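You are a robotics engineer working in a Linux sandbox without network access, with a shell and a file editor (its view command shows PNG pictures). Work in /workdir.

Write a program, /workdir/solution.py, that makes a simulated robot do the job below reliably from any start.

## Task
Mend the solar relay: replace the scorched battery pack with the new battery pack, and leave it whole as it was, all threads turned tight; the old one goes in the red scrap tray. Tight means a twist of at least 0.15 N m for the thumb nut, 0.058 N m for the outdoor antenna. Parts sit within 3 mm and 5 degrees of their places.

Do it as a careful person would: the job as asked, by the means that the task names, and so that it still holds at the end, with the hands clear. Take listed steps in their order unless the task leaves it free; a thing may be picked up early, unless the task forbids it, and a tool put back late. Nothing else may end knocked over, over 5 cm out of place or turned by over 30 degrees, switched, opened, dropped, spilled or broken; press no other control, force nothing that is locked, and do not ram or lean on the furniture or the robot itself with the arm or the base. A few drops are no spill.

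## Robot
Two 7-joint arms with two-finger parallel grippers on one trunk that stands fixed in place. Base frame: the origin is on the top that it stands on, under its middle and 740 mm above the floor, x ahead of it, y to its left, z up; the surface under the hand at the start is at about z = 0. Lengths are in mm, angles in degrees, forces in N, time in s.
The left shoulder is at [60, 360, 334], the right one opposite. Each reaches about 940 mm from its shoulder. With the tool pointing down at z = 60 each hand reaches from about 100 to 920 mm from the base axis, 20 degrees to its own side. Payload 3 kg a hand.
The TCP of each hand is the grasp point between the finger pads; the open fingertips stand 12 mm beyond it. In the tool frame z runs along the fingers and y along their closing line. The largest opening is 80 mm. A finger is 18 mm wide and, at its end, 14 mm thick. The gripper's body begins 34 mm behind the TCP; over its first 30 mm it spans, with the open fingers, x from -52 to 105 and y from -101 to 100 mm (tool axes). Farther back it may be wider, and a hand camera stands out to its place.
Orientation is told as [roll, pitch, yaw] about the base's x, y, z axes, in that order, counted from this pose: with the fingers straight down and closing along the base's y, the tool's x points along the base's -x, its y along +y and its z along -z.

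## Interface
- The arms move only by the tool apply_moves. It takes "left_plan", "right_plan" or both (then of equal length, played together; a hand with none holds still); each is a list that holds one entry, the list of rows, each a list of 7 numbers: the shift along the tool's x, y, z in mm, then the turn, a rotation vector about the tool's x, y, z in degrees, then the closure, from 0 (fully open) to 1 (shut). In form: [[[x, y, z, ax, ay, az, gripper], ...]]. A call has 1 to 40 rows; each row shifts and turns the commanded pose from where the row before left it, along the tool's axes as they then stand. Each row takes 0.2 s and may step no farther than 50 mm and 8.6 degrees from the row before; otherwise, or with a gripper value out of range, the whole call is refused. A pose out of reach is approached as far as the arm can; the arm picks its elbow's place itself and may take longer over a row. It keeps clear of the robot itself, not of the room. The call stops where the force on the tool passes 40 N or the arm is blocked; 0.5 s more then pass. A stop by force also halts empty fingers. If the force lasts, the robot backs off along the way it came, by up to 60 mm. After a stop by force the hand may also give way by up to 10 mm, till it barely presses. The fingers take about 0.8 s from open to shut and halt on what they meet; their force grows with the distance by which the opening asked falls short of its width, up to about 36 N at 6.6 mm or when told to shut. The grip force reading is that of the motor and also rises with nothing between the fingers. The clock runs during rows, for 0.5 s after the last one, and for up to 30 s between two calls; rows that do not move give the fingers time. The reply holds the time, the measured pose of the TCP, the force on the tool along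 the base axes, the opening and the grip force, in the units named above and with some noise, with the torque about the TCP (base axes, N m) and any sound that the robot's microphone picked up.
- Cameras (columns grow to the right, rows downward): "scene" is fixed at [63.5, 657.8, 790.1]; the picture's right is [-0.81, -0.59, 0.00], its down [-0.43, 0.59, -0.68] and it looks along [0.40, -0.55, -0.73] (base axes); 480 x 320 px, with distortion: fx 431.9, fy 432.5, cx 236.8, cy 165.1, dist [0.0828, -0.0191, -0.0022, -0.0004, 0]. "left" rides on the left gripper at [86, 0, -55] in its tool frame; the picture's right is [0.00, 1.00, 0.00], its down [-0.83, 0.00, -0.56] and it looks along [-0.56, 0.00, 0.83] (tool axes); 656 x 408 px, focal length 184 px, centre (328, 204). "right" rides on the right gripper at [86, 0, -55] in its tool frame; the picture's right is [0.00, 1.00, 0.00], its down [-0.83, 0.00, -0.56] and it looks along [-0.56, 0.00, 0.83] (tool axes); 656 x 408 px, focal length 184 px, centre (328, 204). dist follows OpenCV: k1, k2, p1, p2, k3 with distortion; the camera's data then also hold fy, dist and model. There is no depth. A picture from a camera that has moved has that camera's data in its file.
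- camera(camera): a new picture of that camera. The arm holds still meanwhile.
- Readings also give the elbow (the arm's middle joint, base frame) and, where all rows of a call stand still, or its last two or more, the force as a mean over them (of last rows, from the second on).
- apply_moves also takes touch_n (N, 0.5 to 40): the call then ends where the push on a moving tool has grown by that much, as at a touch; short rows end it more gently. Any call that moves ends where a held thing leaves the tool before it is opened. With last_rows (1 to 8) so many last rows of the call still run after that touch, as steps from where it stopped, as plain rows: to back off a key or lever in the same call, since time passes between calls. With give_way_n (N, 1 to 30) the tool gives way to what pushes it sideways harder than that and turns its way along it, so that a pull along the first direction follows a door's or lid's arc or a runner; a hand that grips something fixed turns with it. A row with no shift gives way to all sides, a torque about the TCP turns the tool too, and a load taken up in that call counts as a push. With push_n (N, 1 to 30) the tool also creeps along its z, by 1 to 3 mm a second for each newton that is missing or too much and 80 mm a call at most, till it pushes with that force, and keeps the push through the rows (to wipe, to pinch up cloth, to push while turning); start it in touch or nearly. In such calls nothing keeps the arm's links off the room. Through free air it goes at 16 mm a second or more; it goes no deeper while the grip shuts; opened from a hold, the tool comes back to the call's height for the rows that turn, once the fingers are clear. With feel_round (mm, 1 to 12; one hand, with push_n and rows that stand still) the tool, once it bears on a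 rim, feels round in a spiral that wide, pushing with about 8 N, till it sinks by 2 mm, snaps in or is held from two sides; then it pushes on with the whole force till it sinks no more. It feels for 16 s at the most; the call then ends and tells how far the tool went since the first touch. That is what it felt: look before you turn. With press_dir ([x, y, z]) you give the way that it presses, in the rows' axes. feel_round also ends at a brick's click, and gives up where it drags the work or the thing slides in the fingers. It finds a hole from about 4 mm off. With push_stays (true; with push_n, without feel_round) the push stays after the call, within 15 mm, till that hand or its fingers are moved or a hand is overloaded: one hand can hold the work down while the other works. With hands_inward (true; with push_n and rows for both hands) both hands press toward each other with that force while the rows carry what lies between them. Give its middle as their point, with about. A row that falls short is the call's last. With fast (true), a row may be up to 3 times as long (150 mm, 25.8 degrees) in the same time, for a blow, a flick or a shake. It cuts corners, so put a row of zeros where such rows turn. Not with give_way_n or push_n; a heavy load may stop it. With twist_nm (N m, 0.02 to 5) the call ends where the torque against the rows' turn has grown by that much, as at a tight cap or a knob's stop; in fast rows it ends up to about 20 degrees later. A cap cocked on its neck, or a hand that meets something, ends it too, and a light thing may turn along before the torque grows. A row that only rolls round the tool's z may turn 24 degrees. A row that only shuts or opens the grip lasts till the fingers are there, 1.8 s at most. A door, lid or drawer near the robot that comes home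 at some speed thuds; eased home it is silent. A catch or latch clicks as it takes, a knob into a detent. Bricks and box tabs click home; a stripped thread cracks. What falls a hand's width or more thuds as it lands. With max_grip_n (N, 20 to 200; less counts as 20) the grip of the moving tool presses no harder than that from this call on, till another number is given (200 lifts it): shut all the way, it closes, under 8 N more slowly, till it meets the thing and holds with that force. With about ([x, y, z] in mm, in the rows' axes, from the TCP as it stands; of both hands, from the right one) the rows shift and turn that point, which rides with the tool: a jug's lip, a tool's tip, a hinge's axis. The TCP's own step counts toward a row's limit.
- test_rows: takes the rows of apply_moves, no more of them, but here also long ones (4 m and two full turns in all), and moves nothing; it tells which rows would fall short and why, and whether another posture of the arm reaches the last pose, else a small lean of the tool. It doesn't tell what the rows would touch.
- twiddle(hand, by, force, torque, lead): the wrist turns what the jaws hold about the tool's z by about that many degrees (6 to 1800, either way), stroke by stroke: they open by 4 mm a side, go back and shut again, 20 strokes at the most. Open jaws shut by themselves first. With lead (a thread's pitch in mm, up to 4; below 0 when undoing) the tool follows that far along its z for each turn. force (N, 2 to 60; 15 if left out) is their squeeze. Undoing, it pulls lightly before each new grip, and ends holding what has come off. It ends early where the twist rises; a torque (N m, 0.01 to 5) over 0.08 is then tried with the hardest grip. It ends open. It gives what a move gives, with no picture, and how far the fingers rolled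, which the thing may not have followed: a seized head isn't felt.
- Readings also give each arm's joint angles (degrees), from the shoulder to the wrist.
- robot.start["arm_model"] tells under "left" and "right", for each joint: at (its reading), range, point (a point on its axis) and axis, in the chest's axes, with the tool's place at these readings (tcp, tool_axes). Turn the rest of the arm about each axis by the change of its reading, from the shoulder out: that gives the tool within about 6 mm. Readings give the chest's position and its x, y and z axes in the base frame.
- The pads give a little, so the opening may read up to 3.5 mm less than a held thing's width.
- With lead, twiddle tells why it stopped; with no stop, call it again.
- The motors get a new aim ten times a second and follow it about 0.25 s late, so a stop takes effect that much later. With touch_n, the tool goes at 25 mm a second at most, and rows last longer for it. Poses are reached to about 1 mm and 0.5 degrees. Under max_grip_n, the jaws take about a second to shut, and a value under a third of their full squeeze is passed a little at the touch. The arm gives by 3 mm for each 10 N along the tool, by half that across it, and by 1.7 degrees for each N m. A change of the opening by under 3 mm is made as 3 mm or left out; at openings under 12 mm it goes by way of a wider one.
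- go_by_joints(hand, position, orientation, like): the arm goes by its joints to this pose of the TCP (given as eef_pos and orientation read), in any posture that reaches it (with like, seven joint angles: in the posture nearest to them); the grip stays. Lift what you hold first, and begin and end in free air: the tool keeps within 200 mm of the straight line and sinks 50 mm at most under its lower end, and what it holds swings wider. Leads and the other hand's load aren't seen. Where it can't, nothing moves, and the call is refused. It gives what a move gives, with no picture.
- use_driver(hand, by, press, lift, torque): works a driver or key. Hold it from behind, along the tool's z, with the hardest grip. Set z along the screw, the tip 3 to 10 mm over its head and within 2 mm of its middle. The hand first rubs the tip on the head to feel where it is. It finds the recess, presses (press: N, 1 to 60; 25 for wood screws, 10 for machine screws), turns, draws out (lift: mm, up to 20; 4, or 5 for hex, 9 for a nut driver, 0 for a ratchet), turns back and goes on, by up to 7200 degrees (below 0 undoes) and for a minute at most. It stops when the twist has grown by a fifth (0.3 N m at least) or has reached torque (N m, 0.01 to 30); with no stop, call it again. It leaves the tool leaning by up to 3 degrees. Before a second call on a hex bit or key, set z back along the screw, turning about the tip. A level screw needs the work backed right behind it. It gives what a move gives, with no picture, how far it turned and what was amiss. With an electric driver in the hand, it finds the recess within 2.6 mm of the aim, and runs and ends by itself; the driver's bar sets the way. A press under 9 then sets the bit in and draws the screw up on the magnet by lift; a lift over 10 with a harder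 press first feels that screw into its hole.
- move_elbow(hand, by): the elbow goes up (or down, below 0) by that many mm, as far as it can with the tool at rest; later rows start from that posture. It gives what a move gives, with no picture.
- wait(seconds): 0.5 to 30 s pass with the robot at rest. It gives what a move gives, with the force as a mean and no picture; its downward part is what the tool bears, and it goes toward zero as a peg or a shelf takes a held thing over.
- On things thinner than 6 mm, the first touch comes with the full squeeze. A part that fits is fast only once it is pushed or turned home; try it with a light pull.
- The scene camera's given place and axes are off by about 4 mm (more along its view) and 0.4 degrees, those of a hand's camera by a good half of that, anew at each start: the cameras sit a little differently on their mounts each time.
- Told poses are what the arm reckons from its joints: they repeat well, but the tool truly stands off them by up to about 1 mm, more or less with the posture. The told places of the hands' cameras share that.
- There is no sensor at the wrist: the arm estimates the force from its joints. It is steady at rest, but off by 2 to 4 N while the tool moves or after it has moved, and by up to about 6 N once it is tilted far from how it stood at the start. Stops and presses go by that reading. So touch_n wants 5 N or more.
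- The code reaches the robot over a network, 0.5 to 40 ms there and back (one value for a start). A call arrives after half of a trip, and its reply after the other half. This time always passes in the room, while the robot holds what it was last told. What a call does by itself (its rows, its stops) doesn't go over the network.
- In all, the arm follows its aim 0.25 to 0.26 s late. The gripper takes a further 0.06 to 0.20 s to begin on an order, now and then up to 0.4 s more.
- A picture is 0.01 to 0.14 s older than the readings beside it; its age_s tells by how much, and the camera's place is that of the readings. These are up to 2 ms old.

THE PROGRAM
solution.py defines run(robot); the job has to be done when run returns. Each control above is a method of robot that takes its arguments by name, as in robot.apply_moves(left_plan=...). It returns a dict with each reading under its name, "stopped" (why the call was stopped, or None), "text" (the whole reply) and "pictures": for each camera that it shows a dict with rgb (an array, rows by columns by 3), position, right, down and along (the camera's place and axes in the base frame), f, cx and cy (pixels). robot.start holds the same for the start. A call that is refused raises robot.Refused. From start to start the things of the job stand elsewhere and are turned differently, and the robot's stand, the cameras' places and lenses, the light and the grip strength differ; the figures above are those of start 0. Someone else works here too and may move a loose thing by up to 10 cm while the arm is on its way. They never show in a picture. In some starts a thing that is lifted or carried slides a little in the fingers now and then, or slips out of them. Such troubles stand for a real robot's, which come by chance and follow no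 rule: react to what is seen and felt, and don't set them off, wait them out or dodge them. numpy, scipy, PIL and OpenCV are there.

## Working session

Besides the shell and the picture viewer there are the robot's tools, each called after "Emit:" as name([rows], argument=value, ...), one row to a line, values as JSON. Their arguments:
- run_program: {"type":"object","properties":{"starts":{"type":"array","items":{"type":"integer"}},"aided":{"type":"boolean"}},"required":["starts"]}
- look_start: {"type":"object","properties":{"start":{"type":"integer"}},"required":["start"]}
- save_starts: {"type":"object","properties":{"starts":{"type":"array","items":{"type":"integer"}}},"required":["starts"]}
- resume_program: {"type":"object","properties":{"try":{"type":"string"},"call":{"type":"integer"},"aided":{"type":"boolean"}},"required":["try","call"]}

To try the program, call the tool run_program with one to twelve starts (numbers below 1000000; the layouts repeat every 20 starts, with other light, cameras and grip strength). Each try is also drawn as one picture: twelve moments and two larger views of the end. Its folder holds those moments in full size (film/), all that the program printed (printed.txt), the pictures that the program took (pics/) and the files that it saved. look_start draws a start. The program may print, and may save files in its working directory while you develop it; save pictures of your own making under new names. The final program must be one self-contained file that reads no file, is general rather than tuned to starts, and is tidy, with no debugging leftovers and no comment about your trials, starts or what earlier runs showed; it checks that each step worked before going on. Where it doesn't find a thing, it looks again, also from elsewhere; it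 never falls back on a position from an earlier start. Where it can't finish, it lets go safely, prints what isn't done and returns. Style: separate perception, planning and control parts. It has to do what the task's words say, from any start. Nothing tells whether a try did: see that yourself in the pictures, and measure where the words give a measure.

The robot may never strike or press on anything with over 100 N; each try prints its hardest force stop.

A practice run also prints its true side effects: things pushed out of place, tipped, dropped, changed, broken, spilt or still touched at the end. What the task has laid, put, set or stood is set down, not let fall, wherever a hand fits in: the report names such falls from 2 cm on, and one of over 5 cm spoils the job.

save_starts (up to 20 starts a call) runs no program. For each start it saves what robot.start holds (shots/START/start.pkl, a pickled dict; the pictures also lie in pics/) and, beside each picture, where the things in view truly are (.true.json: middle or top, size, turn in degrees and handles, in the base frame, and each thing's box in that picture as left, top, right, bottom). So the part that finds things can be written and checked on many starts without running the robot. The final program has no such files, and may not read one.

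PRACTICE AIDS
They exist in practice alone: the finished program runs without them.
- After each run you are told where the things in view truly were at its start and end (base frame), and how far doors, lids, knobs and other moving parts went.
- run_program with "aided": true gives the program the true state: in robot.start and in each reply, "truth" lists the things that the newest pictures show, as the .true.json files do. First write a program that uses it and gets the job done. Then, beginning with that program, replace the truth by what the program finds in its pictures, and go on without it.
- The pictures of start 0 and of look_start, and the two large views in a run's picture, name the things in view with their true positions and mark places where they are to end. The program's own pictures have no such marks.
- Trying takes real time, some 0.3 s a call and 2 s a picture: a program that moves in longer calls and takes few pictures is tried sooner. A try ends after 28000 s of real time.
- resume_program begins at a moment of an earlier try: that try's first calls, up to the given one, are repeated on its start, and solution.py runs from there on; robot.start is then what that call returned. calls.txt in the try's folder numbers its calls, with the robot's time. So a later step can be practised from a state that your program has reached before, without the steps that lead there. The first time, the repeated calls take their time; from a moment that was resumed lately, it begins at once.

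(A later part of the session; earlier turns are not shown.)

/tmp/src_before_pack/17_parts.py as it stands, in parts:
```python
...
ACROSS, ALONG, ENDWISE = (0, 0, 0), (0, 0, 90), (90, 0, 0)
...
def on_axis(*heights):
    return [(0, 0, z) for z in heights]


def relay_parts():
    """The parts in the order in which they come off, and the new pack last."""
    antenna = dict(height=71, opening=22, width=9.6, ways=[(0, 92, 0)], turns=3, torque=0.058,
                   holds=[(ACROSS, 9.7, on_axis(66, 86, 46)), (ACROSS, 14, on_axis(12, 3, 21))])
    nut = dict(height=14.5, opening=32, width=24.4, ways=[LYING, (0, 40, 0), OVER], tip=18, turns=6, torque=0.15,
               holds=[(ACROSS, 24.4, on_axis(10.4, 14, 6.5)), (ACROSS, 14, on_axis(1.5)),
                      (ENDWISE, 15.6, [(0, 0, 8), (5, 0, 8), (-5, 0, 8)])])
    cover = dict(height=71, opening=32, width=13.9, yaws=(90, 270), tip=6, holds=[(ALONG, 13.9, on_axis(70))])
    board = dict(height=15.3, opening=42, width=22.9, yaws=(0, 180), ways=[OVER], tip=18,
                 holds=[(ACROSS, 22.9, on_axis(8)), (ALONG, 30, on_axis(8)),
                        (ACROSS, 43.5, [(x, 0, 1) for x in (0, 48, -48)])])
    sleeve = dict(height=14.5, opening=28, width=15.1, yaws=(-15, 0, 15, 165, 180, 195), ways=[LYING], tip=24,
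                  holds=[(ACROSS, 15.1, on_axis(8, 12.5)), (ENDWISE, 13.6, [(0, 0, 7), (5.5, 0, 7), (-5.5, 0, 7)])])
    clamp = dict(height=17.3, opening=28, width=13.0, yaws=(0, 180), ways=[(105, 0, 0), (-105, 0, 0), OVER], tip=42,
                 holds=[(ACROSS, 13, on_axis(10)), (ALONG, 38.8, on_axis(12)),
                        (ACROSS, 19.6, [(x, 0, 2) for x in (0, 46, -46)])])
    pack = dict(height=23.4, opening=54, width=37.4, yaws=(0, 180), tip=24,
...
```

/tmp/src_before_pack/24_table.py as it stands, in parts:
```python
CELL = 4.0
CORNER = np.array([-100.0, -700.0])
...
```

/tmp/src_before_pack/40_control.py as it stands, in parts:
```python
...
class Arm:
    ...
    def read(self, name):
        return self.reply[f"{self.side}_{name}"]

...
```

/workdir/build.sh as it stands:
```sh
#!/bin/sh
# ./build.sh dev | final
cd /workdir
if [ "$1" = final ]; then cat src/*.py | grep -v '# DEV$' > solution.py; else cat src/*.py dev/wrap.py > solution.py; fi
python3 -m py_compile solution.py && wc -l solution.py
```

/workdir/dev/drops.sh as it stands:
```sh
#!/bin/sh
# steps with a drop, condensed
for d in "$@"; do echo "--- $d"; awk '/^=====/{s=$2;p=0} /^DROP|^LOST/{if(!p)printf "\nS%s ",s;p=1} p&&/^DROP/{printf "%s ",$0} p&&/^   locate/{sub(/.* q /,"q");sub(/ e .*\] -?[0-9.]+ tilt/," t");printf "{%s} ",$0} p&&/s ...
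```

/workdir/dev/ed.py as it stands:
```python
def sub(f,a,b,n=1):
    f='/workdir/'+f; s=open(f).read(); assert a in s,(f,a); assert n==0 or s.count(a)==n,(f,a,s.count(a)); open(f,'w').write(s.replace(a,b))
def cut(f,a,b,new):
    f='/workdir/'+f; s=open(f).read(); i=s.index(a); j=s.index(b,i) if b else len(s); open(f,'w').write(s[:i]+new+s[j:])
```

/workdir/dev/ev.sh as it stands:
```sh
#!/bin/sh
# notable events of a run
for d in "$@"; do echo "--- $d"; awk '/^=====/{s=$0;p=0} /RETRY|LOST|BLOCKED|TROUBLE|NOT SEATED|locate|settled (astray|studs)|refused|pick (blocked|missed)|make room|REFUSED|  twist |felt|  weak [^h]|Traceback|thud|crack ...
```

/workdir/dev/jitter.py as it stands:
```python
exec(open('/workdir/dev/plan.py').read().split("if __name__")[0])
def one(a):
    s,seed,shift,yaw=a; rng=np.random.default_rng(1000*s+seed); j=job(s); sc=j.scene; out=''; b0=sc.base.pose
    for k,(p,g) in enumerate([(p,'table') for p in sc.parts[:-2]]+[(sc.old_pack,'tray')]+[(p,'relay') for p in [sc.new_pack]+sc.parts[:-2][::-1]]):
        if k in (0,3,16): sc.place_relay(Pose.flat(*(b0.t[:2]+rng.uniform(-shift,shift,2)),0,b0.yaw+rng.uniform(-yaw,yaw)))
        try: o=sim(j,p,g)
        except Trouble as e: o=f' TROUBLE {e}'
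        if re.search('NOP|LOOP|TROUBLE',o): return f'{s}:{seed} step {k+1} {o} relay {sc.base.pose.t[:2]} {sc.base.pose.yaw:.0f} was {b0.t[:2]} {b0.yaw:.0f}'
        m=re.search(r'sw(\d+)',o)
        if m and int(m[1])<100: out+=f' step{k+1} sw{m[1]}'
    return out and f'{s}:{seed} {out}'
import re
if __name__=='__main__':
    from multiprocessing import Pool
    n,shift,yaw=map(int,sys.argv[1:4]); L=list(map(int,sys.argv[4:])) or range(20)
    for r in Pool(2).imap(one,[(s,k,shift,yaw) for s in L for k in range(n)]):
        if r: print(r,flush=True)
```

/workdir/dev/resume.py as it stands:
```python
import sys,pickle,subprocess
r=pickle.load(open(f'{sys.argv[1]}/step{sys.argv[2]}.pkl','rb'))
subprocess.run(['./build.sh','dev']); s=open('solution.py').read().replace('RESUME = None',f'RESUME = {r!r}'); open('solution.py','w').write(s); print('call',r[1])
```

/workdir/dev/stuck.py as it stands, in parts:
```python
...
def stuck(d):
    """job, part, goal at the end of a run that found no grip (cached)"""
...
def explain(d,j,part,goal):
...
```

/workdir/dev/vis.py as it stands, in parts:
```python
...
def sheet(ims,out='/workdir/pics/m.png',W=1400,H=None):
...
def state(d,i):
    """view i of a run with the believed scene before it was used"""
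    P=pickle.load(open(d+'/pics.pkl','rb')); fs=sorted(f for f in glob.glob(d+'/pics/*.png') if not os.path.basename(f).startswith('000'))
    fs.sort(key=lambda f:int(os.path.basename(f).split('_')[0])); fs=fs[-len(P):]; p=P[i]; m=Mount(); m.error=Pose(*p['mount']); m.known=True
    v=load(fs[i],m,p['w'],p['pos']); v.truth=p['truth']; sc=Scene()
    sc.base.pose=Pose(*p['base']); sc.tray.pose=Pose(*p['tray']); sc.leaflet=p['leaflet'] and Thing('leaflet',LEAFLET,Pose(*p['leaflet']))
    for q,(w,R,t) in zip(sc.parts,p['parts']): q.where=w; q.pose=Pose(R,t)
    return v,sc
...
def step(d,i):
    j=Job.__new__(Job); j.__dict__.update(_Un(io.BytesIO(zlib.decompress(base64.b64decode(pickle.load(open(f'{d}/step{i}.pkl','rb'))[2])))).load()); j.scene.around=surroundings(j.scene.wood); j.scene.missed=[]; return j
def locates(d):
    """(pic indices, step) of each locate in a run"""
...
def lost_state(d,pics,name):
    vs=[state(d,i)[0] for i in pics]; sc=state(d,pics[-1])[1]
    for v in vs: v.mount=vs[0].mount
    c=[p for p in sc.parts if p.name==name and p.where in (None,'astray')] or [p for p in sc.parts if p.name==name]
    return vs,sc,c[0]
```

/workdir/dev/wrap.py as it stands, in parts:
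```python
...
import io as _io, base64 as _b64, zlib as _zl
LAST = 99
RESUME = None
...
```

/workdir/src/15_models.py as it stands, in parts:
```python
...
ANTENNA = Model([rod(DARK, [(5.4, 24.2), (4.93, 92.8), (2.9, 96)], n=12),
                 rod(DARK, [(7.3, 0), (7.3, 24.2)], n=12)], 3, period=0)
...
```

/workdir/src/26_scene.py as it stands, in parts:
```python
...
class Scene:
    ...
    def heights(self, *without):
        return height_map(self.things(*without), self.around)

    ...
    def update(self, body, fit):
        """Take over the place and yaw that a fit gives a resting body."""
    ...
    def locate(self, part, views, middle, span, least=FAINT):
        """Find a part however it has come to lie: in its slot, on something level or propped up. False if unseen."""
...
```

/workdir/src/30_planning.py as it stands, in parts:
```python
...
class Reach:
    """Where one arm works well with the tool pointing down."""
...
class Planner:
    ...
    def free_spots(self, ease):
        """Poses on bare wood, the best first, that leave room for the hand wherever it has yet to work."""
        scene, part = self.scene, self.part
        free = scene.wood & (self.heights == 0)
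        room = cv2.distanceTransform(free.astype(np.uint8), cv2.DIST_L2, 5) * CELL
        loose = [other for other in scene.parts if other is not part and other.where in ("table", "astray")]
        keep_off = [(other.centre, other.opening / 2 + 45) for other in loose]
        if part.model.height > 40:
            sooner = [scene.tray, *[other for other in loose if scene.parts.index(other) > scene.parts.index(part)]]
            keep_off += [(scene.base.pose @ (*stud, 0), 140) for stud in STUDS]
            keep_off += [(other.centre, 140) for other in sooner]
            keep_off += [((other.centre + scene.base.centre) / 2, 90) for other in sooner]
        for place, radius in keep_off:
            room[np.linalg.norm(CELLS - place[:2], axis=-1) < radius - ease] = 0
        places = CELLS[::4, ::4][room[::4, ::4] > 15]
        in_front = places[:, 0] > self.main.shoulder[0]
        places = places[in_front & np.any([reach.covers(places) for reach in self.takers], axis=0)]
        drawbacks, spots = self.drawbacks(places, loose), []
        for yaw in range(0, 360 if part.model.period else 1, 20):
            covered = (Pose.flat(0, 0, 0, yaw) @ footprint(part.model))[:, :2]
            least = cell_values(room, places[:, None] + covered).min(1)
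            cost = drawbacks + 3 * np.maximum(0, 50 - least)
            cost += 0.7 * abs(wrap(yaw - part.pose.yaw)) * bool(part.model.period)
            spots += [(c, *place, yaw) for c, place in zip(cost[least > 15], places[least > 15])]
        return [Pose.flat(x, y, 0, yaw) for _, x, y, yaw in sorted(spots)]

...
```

View /workdir/pics/m.png

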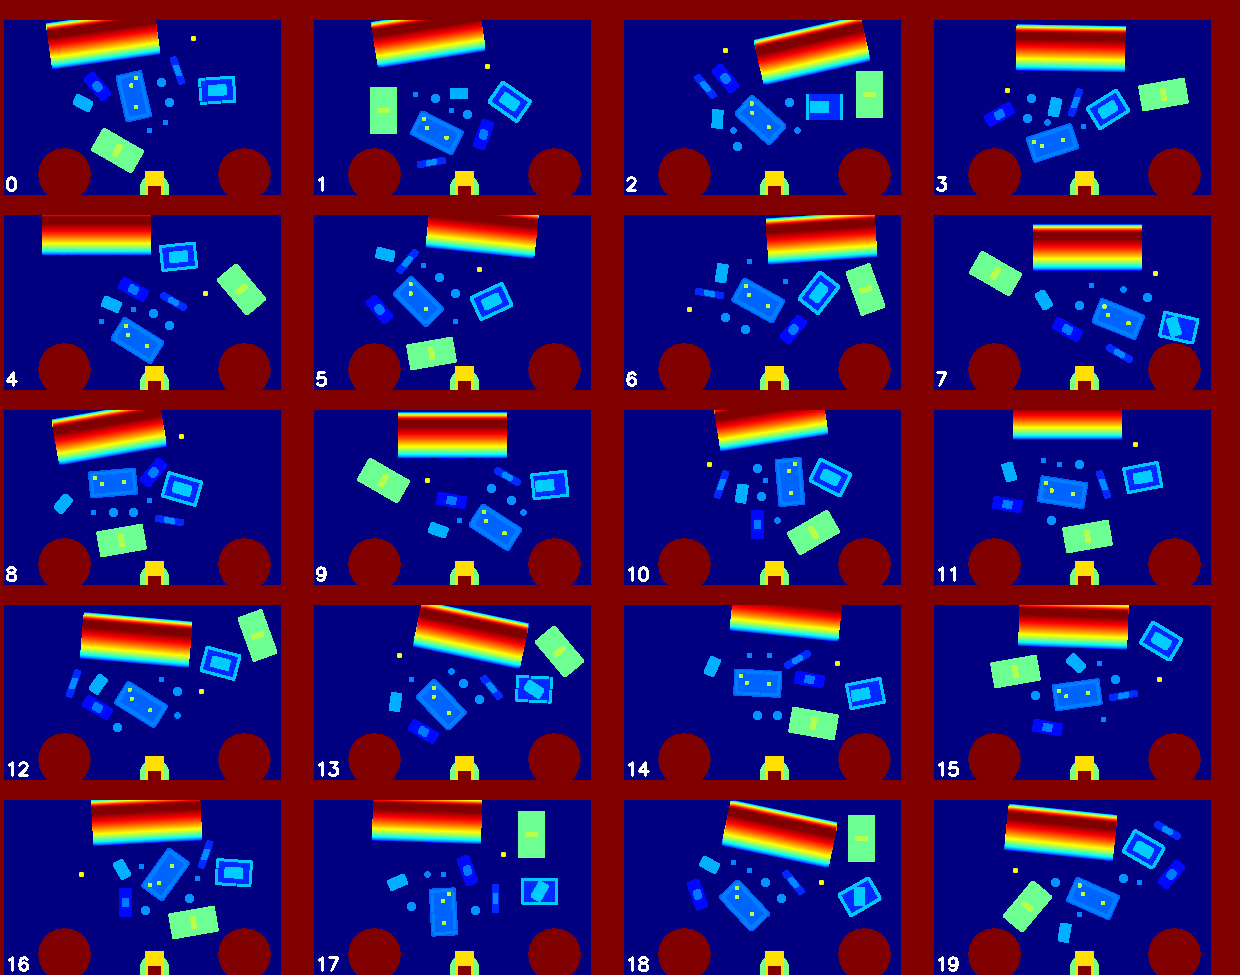

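```bash
cd /workdir && python3 - <<'EOF'
exec(open('dev/ed.py').read())
sub('src/30_planning.py','cost = drawbacks + 3 * np.maximum(0, 50 - least)','cost = drawbacks + 3 * np.maximum(0, (90 if part.model is ANTENNA else 50) - least)')
EOF
time python3 dev/carry.py | awk '{print}' | sed -n '1p;4p;9p;10p;15p;/BAD/p'; cp pics/m.png pics/m2.png; time python3 dev/jitter.py 4 8 8
```

```text
1 moves 20 z 54 rows 12.2 near antenna 0 0 over cover 0 
4 moves 20 z 82 rows 16.9 near antenna 2 5 over cover 0 
9 moves 20 z 64 rows 13.1 near antenna 1 3 over cover 0 
10 moves 25 z 48 rows 15.3 near antenna 1 3 over cover 1 
15 moves 20 z 81 rows 16.9 near antenna 2 5 over cover 0 
3:1  step1 sw98
3:2  step1 sw98
3:3  step1 sw78
real	0m53.302s
user	1m36.877s
sys	0m0.971s

real	2m51.449s
user	5m31.408s
sys	0m3.570s
```

View /workdir/pics/m2.png

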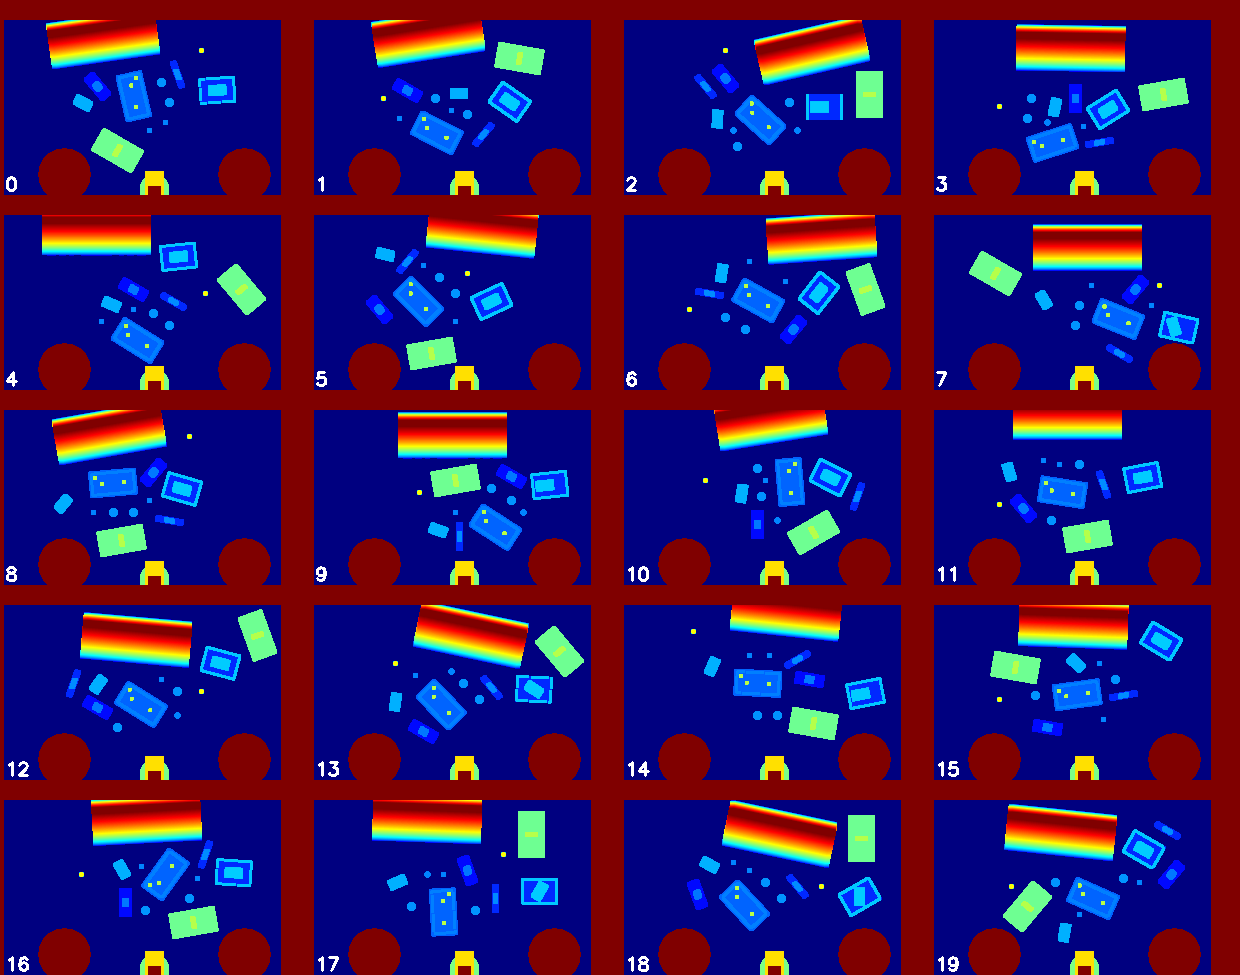

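```bash
cd /workdir && python3 dev/resume.py runs/055_start4108 15 && cat dev/x_drop.py >> solution.py && echo "DROP_P=0; DROP_STEPS=(15,); DROP_ROWS=(4,4)" >> solution.py
```

```text
2360 solution.py
call 386
```

Emit:
resume_program(try="055_start4108", call=386, aided=true)

```text
start 4108: the program ran to its end; ended at 892 s after 144 calls; force stops 0; side effects: none; picture: runs/060_start4108/film.png
truly, at the start (base frame, mm): relay base middle [386.0, 166.0, 38.0], turned -85.0 degrees; solar cover middle [386.0, 166.0, 47.0], turned -85.0 degrees; new battery pack middle [303.0, 365.0, 10.0], turned 140.0 degrees; thumb nut middle [382.0, 210.0, 75.0], turned -85.0 degrees; thumb nut middle [389.0, 122.0, 75.0], turned -85.0 degrees; outdoor antenna middle [406.0, 238.0, 115.0], turned -85.0 degrees; red scrap tray top [362.0, -110.0, 4.0], turned -106.0 degrees; leaflet middle [597.0, 183.0, 133.0], turned -80.0 degrees; red scrap tray middle [362.0, -110.0, 12.0], turned -106.0 degrees
truly, at the end (base frame, mm): 
Not done: the cover is not to be found; the antenna is not known to be fitted; the thumb nut is not known to be fitted; the thumb nut is not known to be fitted; the cover is not known to be fitted
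```

```bash
cd /workdir && d=$(ls -d runs/*_start4108 | tail -1); N=40 dev/ev.sh $d; grep -n "plan p\|follow antenna\|make room\|DROP" $d/log.txt | cut -c1-150 | head -30
```

```text
--- runs/060_start4108
===== 15 cover relay call 386 t 570
LOST cover 
  weak antenna 0.01
  weak thumb nut 0.38
   locate cover q 0.06 e 0.14 n 150 moved [2.7, 11.3, -111.4] 0.1 tilt 0.8 ERR [-2.0, 7.3, -13.1] 0.1 tilt 90
  weak antenna 0.0
   locate cover q 0.24 e 0.41 n 100 moved [-88.9, 35.6, -18.3] 4.8 tilt 29.0 ERR [-110.4, 39.6, 75.3] -133.7 tilt 90
  settled astray [206.8, 204.4, 90.5] 28.98
   locate cover q 0.04 e 0.11 n 150 moved [175.2, -42.9, -80.1] 2.4 tilt 6.9 ERR [85.2, -9.8, -0.4] -2.2 tilt 90
  weak antenna 0.01
   locate cover q 0.06 e 0.14 n 150 moved [-5.4, 0.9, -108.8] -0.4 tilt 0.0 ERR [-10.7, -3.4, -10.5] 179.6 tilt 90
   locate cover q 0.08 e 0.19 n 100 moved [88.6, -7.0, -99.9] 3.2 tilt 1.6 ERR [82.4, -10.7, -1.7] 178.2 tilt 90
   locate cover q 0.05 e 0.12 n 150 moved [13.0, -15.2, -68.6] 3.0 tilt 23.9 ERR [-0.4, -32.2, 26.4] -51.4 tilt 90
   locate cover q 0.12 e 0.29 n 100 moved [30.9, -147.4, -49.4] -2.9 tilt 42.3 ERR [18.3, -127.6, 39.1] -159.8 tilt 90
  weak antenna 0.01
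  weak thumb nut 0.39
   locate cover q 0.06 e 0.12 n 150 moved [7.4, 6.5, -102.9] -0.6 tilt 2.6 ERR [1.5, 0.7, -4.6] -0.5 tilt 90
  weak antenna 0.0
   locate cover q 0.26 e 0.43 n 100 moved [-80.5, 36.1, -12.2] 1.7 tilt 27.6 ERR [-102.0, 38.0, 81.8] 58.5 tilt 90
  settled astray [215.3, 204.8, 96.6] 27.6
   locate cover q 0.04 e 0.11 n 150 moved [167.4, -41.9, -85.9] 2.8 tilt 5.5 ERR [84.9, -8.5, -0.0] -1.9 tilt 90
  weak antenna 0.01
   locate cover q 0.04 e 0.14 n 150 moved [-21.5, 1.8, -83.8] 0.2 tilt 5.5 ERR [-23.2, -1.7, 14.3] -0.3 tilt 90
   locate cover q 0.11 e 0.26 n 100 moved [90.7, -3.9, -100.5] 5.1 tilt 4.7 ERR [83.3, -10.4, -2.3] 0.4 tilt 90
   locate cover q 0.05 e 0.13 n 150 moved [91.6, -5.8, -98.8] -0.2 tilt 2.8 ERR [84.6, -9.5, -0.6] 174.8 tilt 90
   locate cover q 0.14 e 0.34 n 100 moved [36.0, -155.6, -40.4] 5.8 tilt 44.4 ERR [20.8, -135.6, 47.2] 19.2 tilt 90
TROUBLE the cover is not to be found
2:  plan pick table True [156.0, 148.0, 71.0, 189.8, -0.0, 0.0] 0 13.9
14:  plan put relay [385.8, 162.7, 81.0, 185.2, -0.0, 0.0] 0.0
17:DROP cover from [237.8, 164.6, 180.0]
36:   follow antenna q 0.06 e 0.18 n 150 moved [85.0, -19.1, 0.0] 13.1 tilt 0.0 ERR [69.3, -22.6, 39.0] - tilt 89
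56:   follow antenna q 0.09 e 0.26 n 150 moved [92.8, -73.4, 0.0] -31.3 tilt 0.0 ERR [77.1, -76.9, 39.0] - tilt 89
90:   follow antenna q 0.08 e 0.18 n 150 moved [93.5, 11.3, 0.0] -52.2 tilt 0.0 ERR [77.7, 7.9, 39.0] - tilt 89
153:   follow antenna q 0.06 e 0.17 n 150 moved [85.9, -16.8, 0.0] 22.5 tilt 0.0 ERR [70.1, -20.2, 39.0] - tilt 89
173:   follow antenna q 0.08 e 0.23 n 150 moved [83.8, -32.9, -0.0] 2.2 tilt 0.0 ERR [68.1, -36.3, 39.0] - tilt 89
209:   follow antenna q 0.09 e 0.17 n 150 moved [91.0, 9.2, 0.0] 2.0 tilt 0.0 ERR [75.2, 5.8, 39.0] - tilt 89
```

```bash
cd /workdir && python3 - <<'EOF'
exec(open('dev/ed.py').read())
sub('src/17_parts.py','''    cover = dict(height=71, opening=32, width=13.9, yaws=(90, 270), tip=6, holds=[(ALONG, 13.9, on_axis(70))])
''','''    cover = dict(height=71, opening=32, width=13.9, yaws=(90, 270), ways=[(90, 0, 0), (-90, 0, 0)], tip=18,
                 holds=[(ALONG, 13.9, [(0, y, 70) for y in (0, 14, -14)])])
''')
EOF
cat > /tmp/t.py <<'EOF'
exec(open('/workdir/dev/stuck.py').read().split("if __name__")[0])
def log(*a): print(*a)
for d in ['runs/060_start4108','runs/054_start423']:
    pics,s,name=[l for l in locates(d) if l[1]==15][0]
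    vs,sc2,part=lost_state(d,pics,'cover'); t0=time.time()
    print(d,pics,[t for v in vs for t in v.truth if 'cover' in t['name']][-1])
    print(sc2.locate(part,vs,part.centre,260),part.where,part.pose@(0,0,37.5),part.pose.tilt,time.time()-t0)
    j=step(d,15); sc=j.scene
    for a in j.arms: a.reach=Reach(a.side)
    for p,q in zip(sc.parts,relay_parts()): p.__dict__.update({k:v for k,v in q.__dict__.items() if k not in('pose','where')})
    ant=sc2.parts[0]; print(sc2.locate(ant,vs,ant.centre,260),ant.where,ant.centre,[t for v in vs for t in v.truth if 'antenna' in t['name']][-1]['centre'])
    for p,q in zip(sc.parts,sc2.parts): p.pose,p.where=q.pose,q.where
    print(explain(d,j,sc.parts[3],'relay'))
EOF
python3 /tmp/t.py 2>&1 | cut -c1-250
```

```text
runs/060_start4108 [2, 3, 4] {'name': 'solar cover', 'centre': [301.0, 173.0, 48.0], 'size': [180.0, 96.0, 75.0], 'yaw': -80.0, 'tilt': 90, 'foot_top_z': [0.0, 96.0]}
  cands 0.58@[302, 173, 48]t90 0.56@[302, 173, 48]t90 0.56@[302, 173, 48]t90 0.54@[302, 173, 48]t90
  settled astray [264.8 166.2  48. ] 89.99999999999999
True astray [301.7 172.7  48. ] 89.99999999999999 3.5317890644073486
  cands 0.32@[329, 196, 30]t55 0.29@[328, 207, 37]t25 0.26@[249, 167, 48]t25 0.25@[331, 195, 44]t43
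  settled astray [317.1 233.7   2.9] 55.48803704443554
True astray [328.9 195.9  30.1] [268.0, 167.0, 9.0]
runs/060_start4108 cover astray c [302. 173.  48.] inbase [-17. -83.  48.] t 3 OK [334. 178.  73. 190.  -0.   0.] cost 313.0 land 1000
runs/054_start423 [91, 92, 93] {'name': 'solar cover', 'centre': [244.0, 227.0, 48.0], 'size': [180.0, 96.0, 75.0], 'yaw': -39.0, 'tilt': 90, 'foot_top_z': [0.0, 96.0]}
  cands 0.70@[256, 242, 48]t90 0.70@[256, 242, 48]t90 0.70@[256, 241, 48]t90 0.69@[256, 241, 48]t90
  settled astray [232.4 212.7  48. ] 89.99999999999999
True astray [256.2 241.7  48. ] 89.99999999999999 5.020179510116577
  cands 0.15@[165, 391, 110]t119 0.12@[266, 286, 58]t24 0.09@[211, 206, 21]t111 0.09@[236, 190, 36]t40
False table [284.2 260.7  48. ] [231.0, 296.0, 8.0]
runs/054_start423 cover astray c [256. 242.  48.] inbase [-86. 102.  48.] t 3 SHOVE None t 0 flat 4148 free 0 allowed 0 slack [] dead 0 near antenna34,thumb nut105
```

```bash
cd /workdir && python3 dev/resume.py runs/055_start4108 15 && cat dev/x_drop.py >> solution.py && echo "DROP_P=0; DROP_STEPS=(15,); DROP_ROWS=(4,4)" >> solution.py
```

```text
2361 solution.py
call 386
```

Emit:
resume_program(try="055_start4108", call=386, aided=true)

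```text
start 4108: the program ran to its end; ended at 1175 s after 352 calls; force stops 0; side effects: none; picture: runs/061_start4108/film.png
truly, at the start (base frame, mm): relay base middle [386.0, 166.0, 38.0], turned -85.0 degrees; solar cover middle [386.0, 166.0, 47.0], turned -85.0 degrees; new battery pack middle [303.0, 365.0, 10.0], turned 140.0 degrees; thumb nut middle [382.0, 210.0, 75.0], turned -85.0 degrees; thumb nut middle [389.0, 122.0, 75.0], turned -85.0 degrees; outdoor antenna middle [406.0, 238.0, 115.0], turned -85.0 degrees; red scrap tray top [362.0, -110.0, 4.0], turned -106.0 degrees; leaflet middle [597.0, 183.0, 133.0], turned -80.0 degrees; red scrap tray middle [362.0, -110.0, 12.0], turned -106.0 degrees
truly, at the end (base frame, mm): outdoor antenna middle [411.0, 234.0, 115.0], turned 137.0 degrees; scorched battery pack middle [363.0, -109.0, 14.0], turned -106.0 degrees; red scrap tray top [362.0, -110.0, 4.0], turned -106.0 degrees
The relay is mended.
```

```bash
cd /workdir && d=$(ls -d runs/*_start4108 | tail -1); echo $d; grep  "plan p\|locate\|settled\|make room\|DROP\|RETRY\|LOST\|BLOCK\|=====\|TROUB\|held\|touch " $d/log.txt | cut -c1-150 | head -70
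```

```text
runs/061_start4108
===== 15 cover relay call 386 t 570
  plan pick table True [156.0, 148.0, 71.0, 189.8, -0.0, 0.0] 0 13.9
  plan put relay [385.8, 162.7, 81.0, 185.2, -0.0, 0.0] 0.0
DROP cover from [237.8, 164.6, 180.0]
LOST cover 
   locate cover q 0.59 e 0.73 n 150 moved [-30.3, 8.0, -60.5] -1.3 tilt 90.0 ERR [0.4, -0.5, -0.0] -0.3 tilt 90
  settled astray [265.0, 176.8, 48.0] 90.0
   locate cover q 0.61 e 0.78 n 150 moved [-0.2, 0.5, 0.1] -0.1 tilt 89.9 ERR [0.2, 0.0, 0.1] -0.3 tilt 90
  settled astray [264.9, 177.3, 48.0] 90.0
   locate antenna q 0.23 e 0.62 n 150 moved [-21.0, 4.6, 4.7] 5.2 tilt 35.0 ERR [-16.2, 1.6, 36.0] - tilt 90
  settled astray [231.3, 168.2, 4.7] 34.97
   locate antenna q 0.26 e 0.49 n 100 moved [-0.6, -0.5, 0.9] -19.8 tilt 28.1 ERR [-21.6, 2.3, 40.0] - tilt 90
  plan pick astray True [337.7, 184.6, 66.4, 185.7, -0.0, -36.0] 283.0 13.9
  plan put table [553.8, -191.2, 73.2, 190.0, -0.0, 54.0] 0.0
   held cover q 0.91 e 0.97 n 100 moved [-0.1, -0.1, -6.1] 0.0 tilt 2.5 ERR [-1.6, -0.1, -0.3] -0.1 tilt 2
   touch True 0.0
  settled table [572.0, -188.4, 0.0] 0.0
  plan pick table True [572.0, -188.4, 71.0, 10.1, -0.0, 0.0] 0 13.9
  plan put relay [386.2, 163.2, 81.0, 5.1, -0.0, 0.0] 0.0
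   held cover q 0.87 e 0.91 n 100 moved [-0.0, -0.4, 0.5] 0.1 tilt 0.2 ERR [-0.0, -1.2, 0.4] 0.5 tilt 0
   touch True 0.08 [-0.2, 0.4, 0.1]
===== 16 thumb nut relay call 467 t 699
  plan pick table True [428.0, 3.9, 14.5, 90.0, -0.0, 0.0] 0 24.4
  plan put relay [382.2, 206.3, 81.5, 170.4, -0.0, 0.0] 0.0
   held thumb nut q 0.93 e 1.0 n 100 moved [-0.1, 0.3, -0.1] -0.0 tilt 0.2 ERR [-0.3, -0.2, 0.2] - tilt 0
   touch True -0.24 [0.7, 0.4, 5.8]
===== 17 thumb nut relay call 525 t 814
  plan pick table True [269.1, 68.2, 14.5, 60.0, -0.0, 0.0] 0 24.4
  plan put relay [391.5, 118.6, 81.5, 155.2, -0.0, 0.0] 0.0
   held thumb nut q 0.85 e 0.91 n 100 moved [-0.0, 0.2, 0.0] -0.0 tilt 0.1 ERR [-0.4, 0.5, -0.3] - tilt 0
   touch True -0.58 [-0.3, -0.3, 5.4]
===== 18 antenna relay call 604 t 951
  plan pick table True [252.3, 163.6, 71.0, 120.0, -0.0, 0.0] 0 9.6
RETRY the antenna has been moved
  plan pick table True [321.2, 73.3, 71.0, 150.0, -0.0, 0.0] 0 9.6
   locate antenna q 0.76 e 0.88 n 150 moved [-6.7, 16.9, 8.1] -0.1 tilt 92.3 ERR [0.7, -0.3, -0.9] - tilt 92
  settled astray [314.5, 90.2, 8.2] 92.0
   locate antenna q 0.74 e 0.85 n 150 moved [-0.9, 0.2, 0.2] 0.1 tilt 92.2 ERR [-0.2, -0.1, -0.5] - tilt 92
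  settled astray [313.7, 90.4, 8.2] 92.0
RETRY the antenna has been moved
  plan pick astray False [350.9, 10.1, 15.4, -65.1, -0.0, 14.0] 313.0 9.7
  plan put table [552.9, -160.3, 15.4, -150.0, -0.0, 14.0] 92.0
   held antenna q 0.88 e 0.89 n 100 moved [0.7, 0.9, -3.4] 0.0 tilt 91.8 ERR [-0.2, -0.2, -1.8] - tilt 89
   touch True -3.63
  settled astray [629.3, -116.4, 8.2] 92.0
  plan pick astray True [571.4, -149.9, 16.8, 210.1, -0.0, 44.0] 307.0 9.7
  plan put table [590.8, -150.6, 66.5, 105.0, -0.0, -48.0] 0.0
   held antenna q 0.77 e 0.8 n 100 moved [0.5, 1.0, -0.7] -0.3 tilt 0.5 ERR [-0.1, 1.9, -0.3] - tilt 1
   touch True -0.57
  settled table [589.2, -142.2, 0.0] 0.0
  plan pick table True [589.2, -142.2, 71.0, 75.0, -0.0, 0.0] 0 9.6
  plan put relay [408.4, 233.9, 138.0, 170.3, -0.0, 0.0] 0.0
   held antenna q 0.94 e 1.0 n 100 moved [-0.5, -0.2, 0.5] -0.0 tilt 0.2 ERR [0.7, 0.2, 0.1] - tilt 0
   touch True -0.19 [0.3, 0.4, 2.8]
```

```bash
cd /workdir && W=700 dev/drops.sh runs/054_start422 runs/054_start427 runs/054_start428; python3 dev/stuck.py runs/054_start422 runs/054_start427 runs/054_start428
```

```text
--- runs/054_start422
S1 DROP antenna from [353.0, 71.1, 160.0] LOST {q0.85 t 91.8 ERR [0.3, -0.1, -1.6] - tilt 92} astray {q0.71 t 92.3 ERR [0.0, 0.0, -1.1] - tilt 92} astray 
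!! S1 TROUBLE there is no way to grip the antenna
--- runs/054_start427
S5 DROP board from [236.5, 11.6, 55.0] LOST {q0.83 t 0} table {q0.84 t 0} table pick(c0) put(table t0) table 
S9 DROP old pack from [261.7, -134.9, 89.1] LOST {q0.52 t 8} astray {q0.57 t 8} astray pick(c0) put(tray t14) RETRY put(tray t24) tray 
S11 DROP clamp from [205.1, -135.0, 106.3] LOST {q0.58 t 180} astray {q0.59 t 180} astray 
!! S11 TROUBLE there is no way to grip the clamp
--- runs/054_start428
S2 DROP thumb nut from [268.0, 68.0, 75.0] LOST {q0.79 t 0.0 ERR [-0.0, -0.1, 0.0] - tilt 0} table {q0.85 t 0.4 ERR [0.0, -0.2, 0.1] - tilt 0} table pick(c0) put(table t0) table 
S5 DROP board from [347.1, 110.3, 104.3] LOST {q0.87 t 180} astray {q0.86 t 180} astray 
!! S5 TROUBLE there is no way to grip the board
runs/054_start422 antenna astray c [417.  91.   6.] inbase [-118.   80.    6.] t 2 SHOVE None t 5 flat 1808 free 878 allowed 1748 slack [-132.] dead 0 near 
runs/054_start427 clamp astray c [ 168. -123.    8.] inbase [ 25. -91.   8.] t 20 SHOVE None t 3 flat 2882 free 1488 allowed 1632 slack [12.] dead 16 near sleeve153
runs/054_start428 board astray c [310. 142.   6.] inbase [ 18. -78.   6.] t 1 SHOVE None t 2 flat 2332 free 0 allowed 0 slack [] dead 0 near antenna75,thumb nut85,cover157
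```

```bash
cd /workdir && cat > /tmp/t.py <<'EOF'
exec(open('/workdir/dev/stuck.py').read().split("if __name__")[0])
ims=[]
for d in sys.argv[1:]:
    j,part,goal=stuck(d); sc=j.scene
    h=sc.heights(); im=cv2.applyColorMap(np.uint8(np.clip(np.sqrt(h)*16,0,255)),cv2.COLORMAP_JET)[...,::-1].copy()
    for p in part.pose@part.model.skin: i=np.rint((p[:2]-CORNER)/CELL).astype(int); im[i[0],i[1]]=255
    ims.append(cv2.resize(im[20:215,60:290][::-1,::-1],None,fx=2,fy=2,interpolation=cv2.INTER_NEAREST))
    print(d,j.main.side,sc.leaflet.pose.t,part.pose.yaw)
for d in sys.argv[1:]:
    v,_=state(d,locates(d)[-1][0][-1]); ims.append(cv2.resize((np.clip(v.image,0,1)*255).astype(np.uint8)[::-1,::-1],(460,286)))
sheet(ims)
EOF
python3 /tmp/t.py runs/054_start422 runs/054_start427 runs/054_start428
```

```text
runs/054_start422 right [ 567.7 -147.8    0. ] 44.8522946496658
runs/054_start427 left [558.8 -13.8   0. ] -77.31319094152154
runs/054_start428 right [597.6 184.2  -0. ] -97.42662524468301
```

View /workdir/pics/m.png

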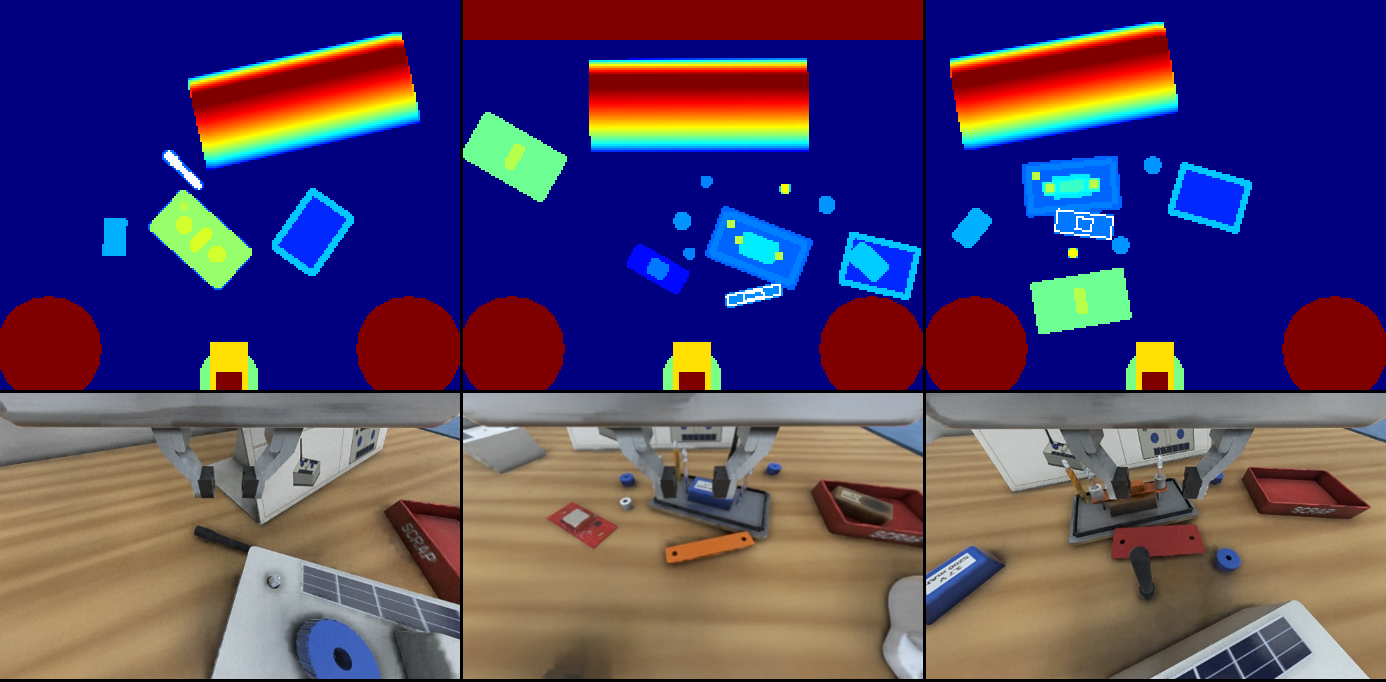

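```bash
cd /workdir && ./build.sh dev && cat dev/x_drop.py >> solution.py && echo "DROP_P=0; DROP_STEPS=(4,9,10,15); DROP_ROWS=(3,9)" >> solution.py && sed -i 's/^LAST = 99/LAST = 15/' solution.py
```

```text
2361 solution.py
```

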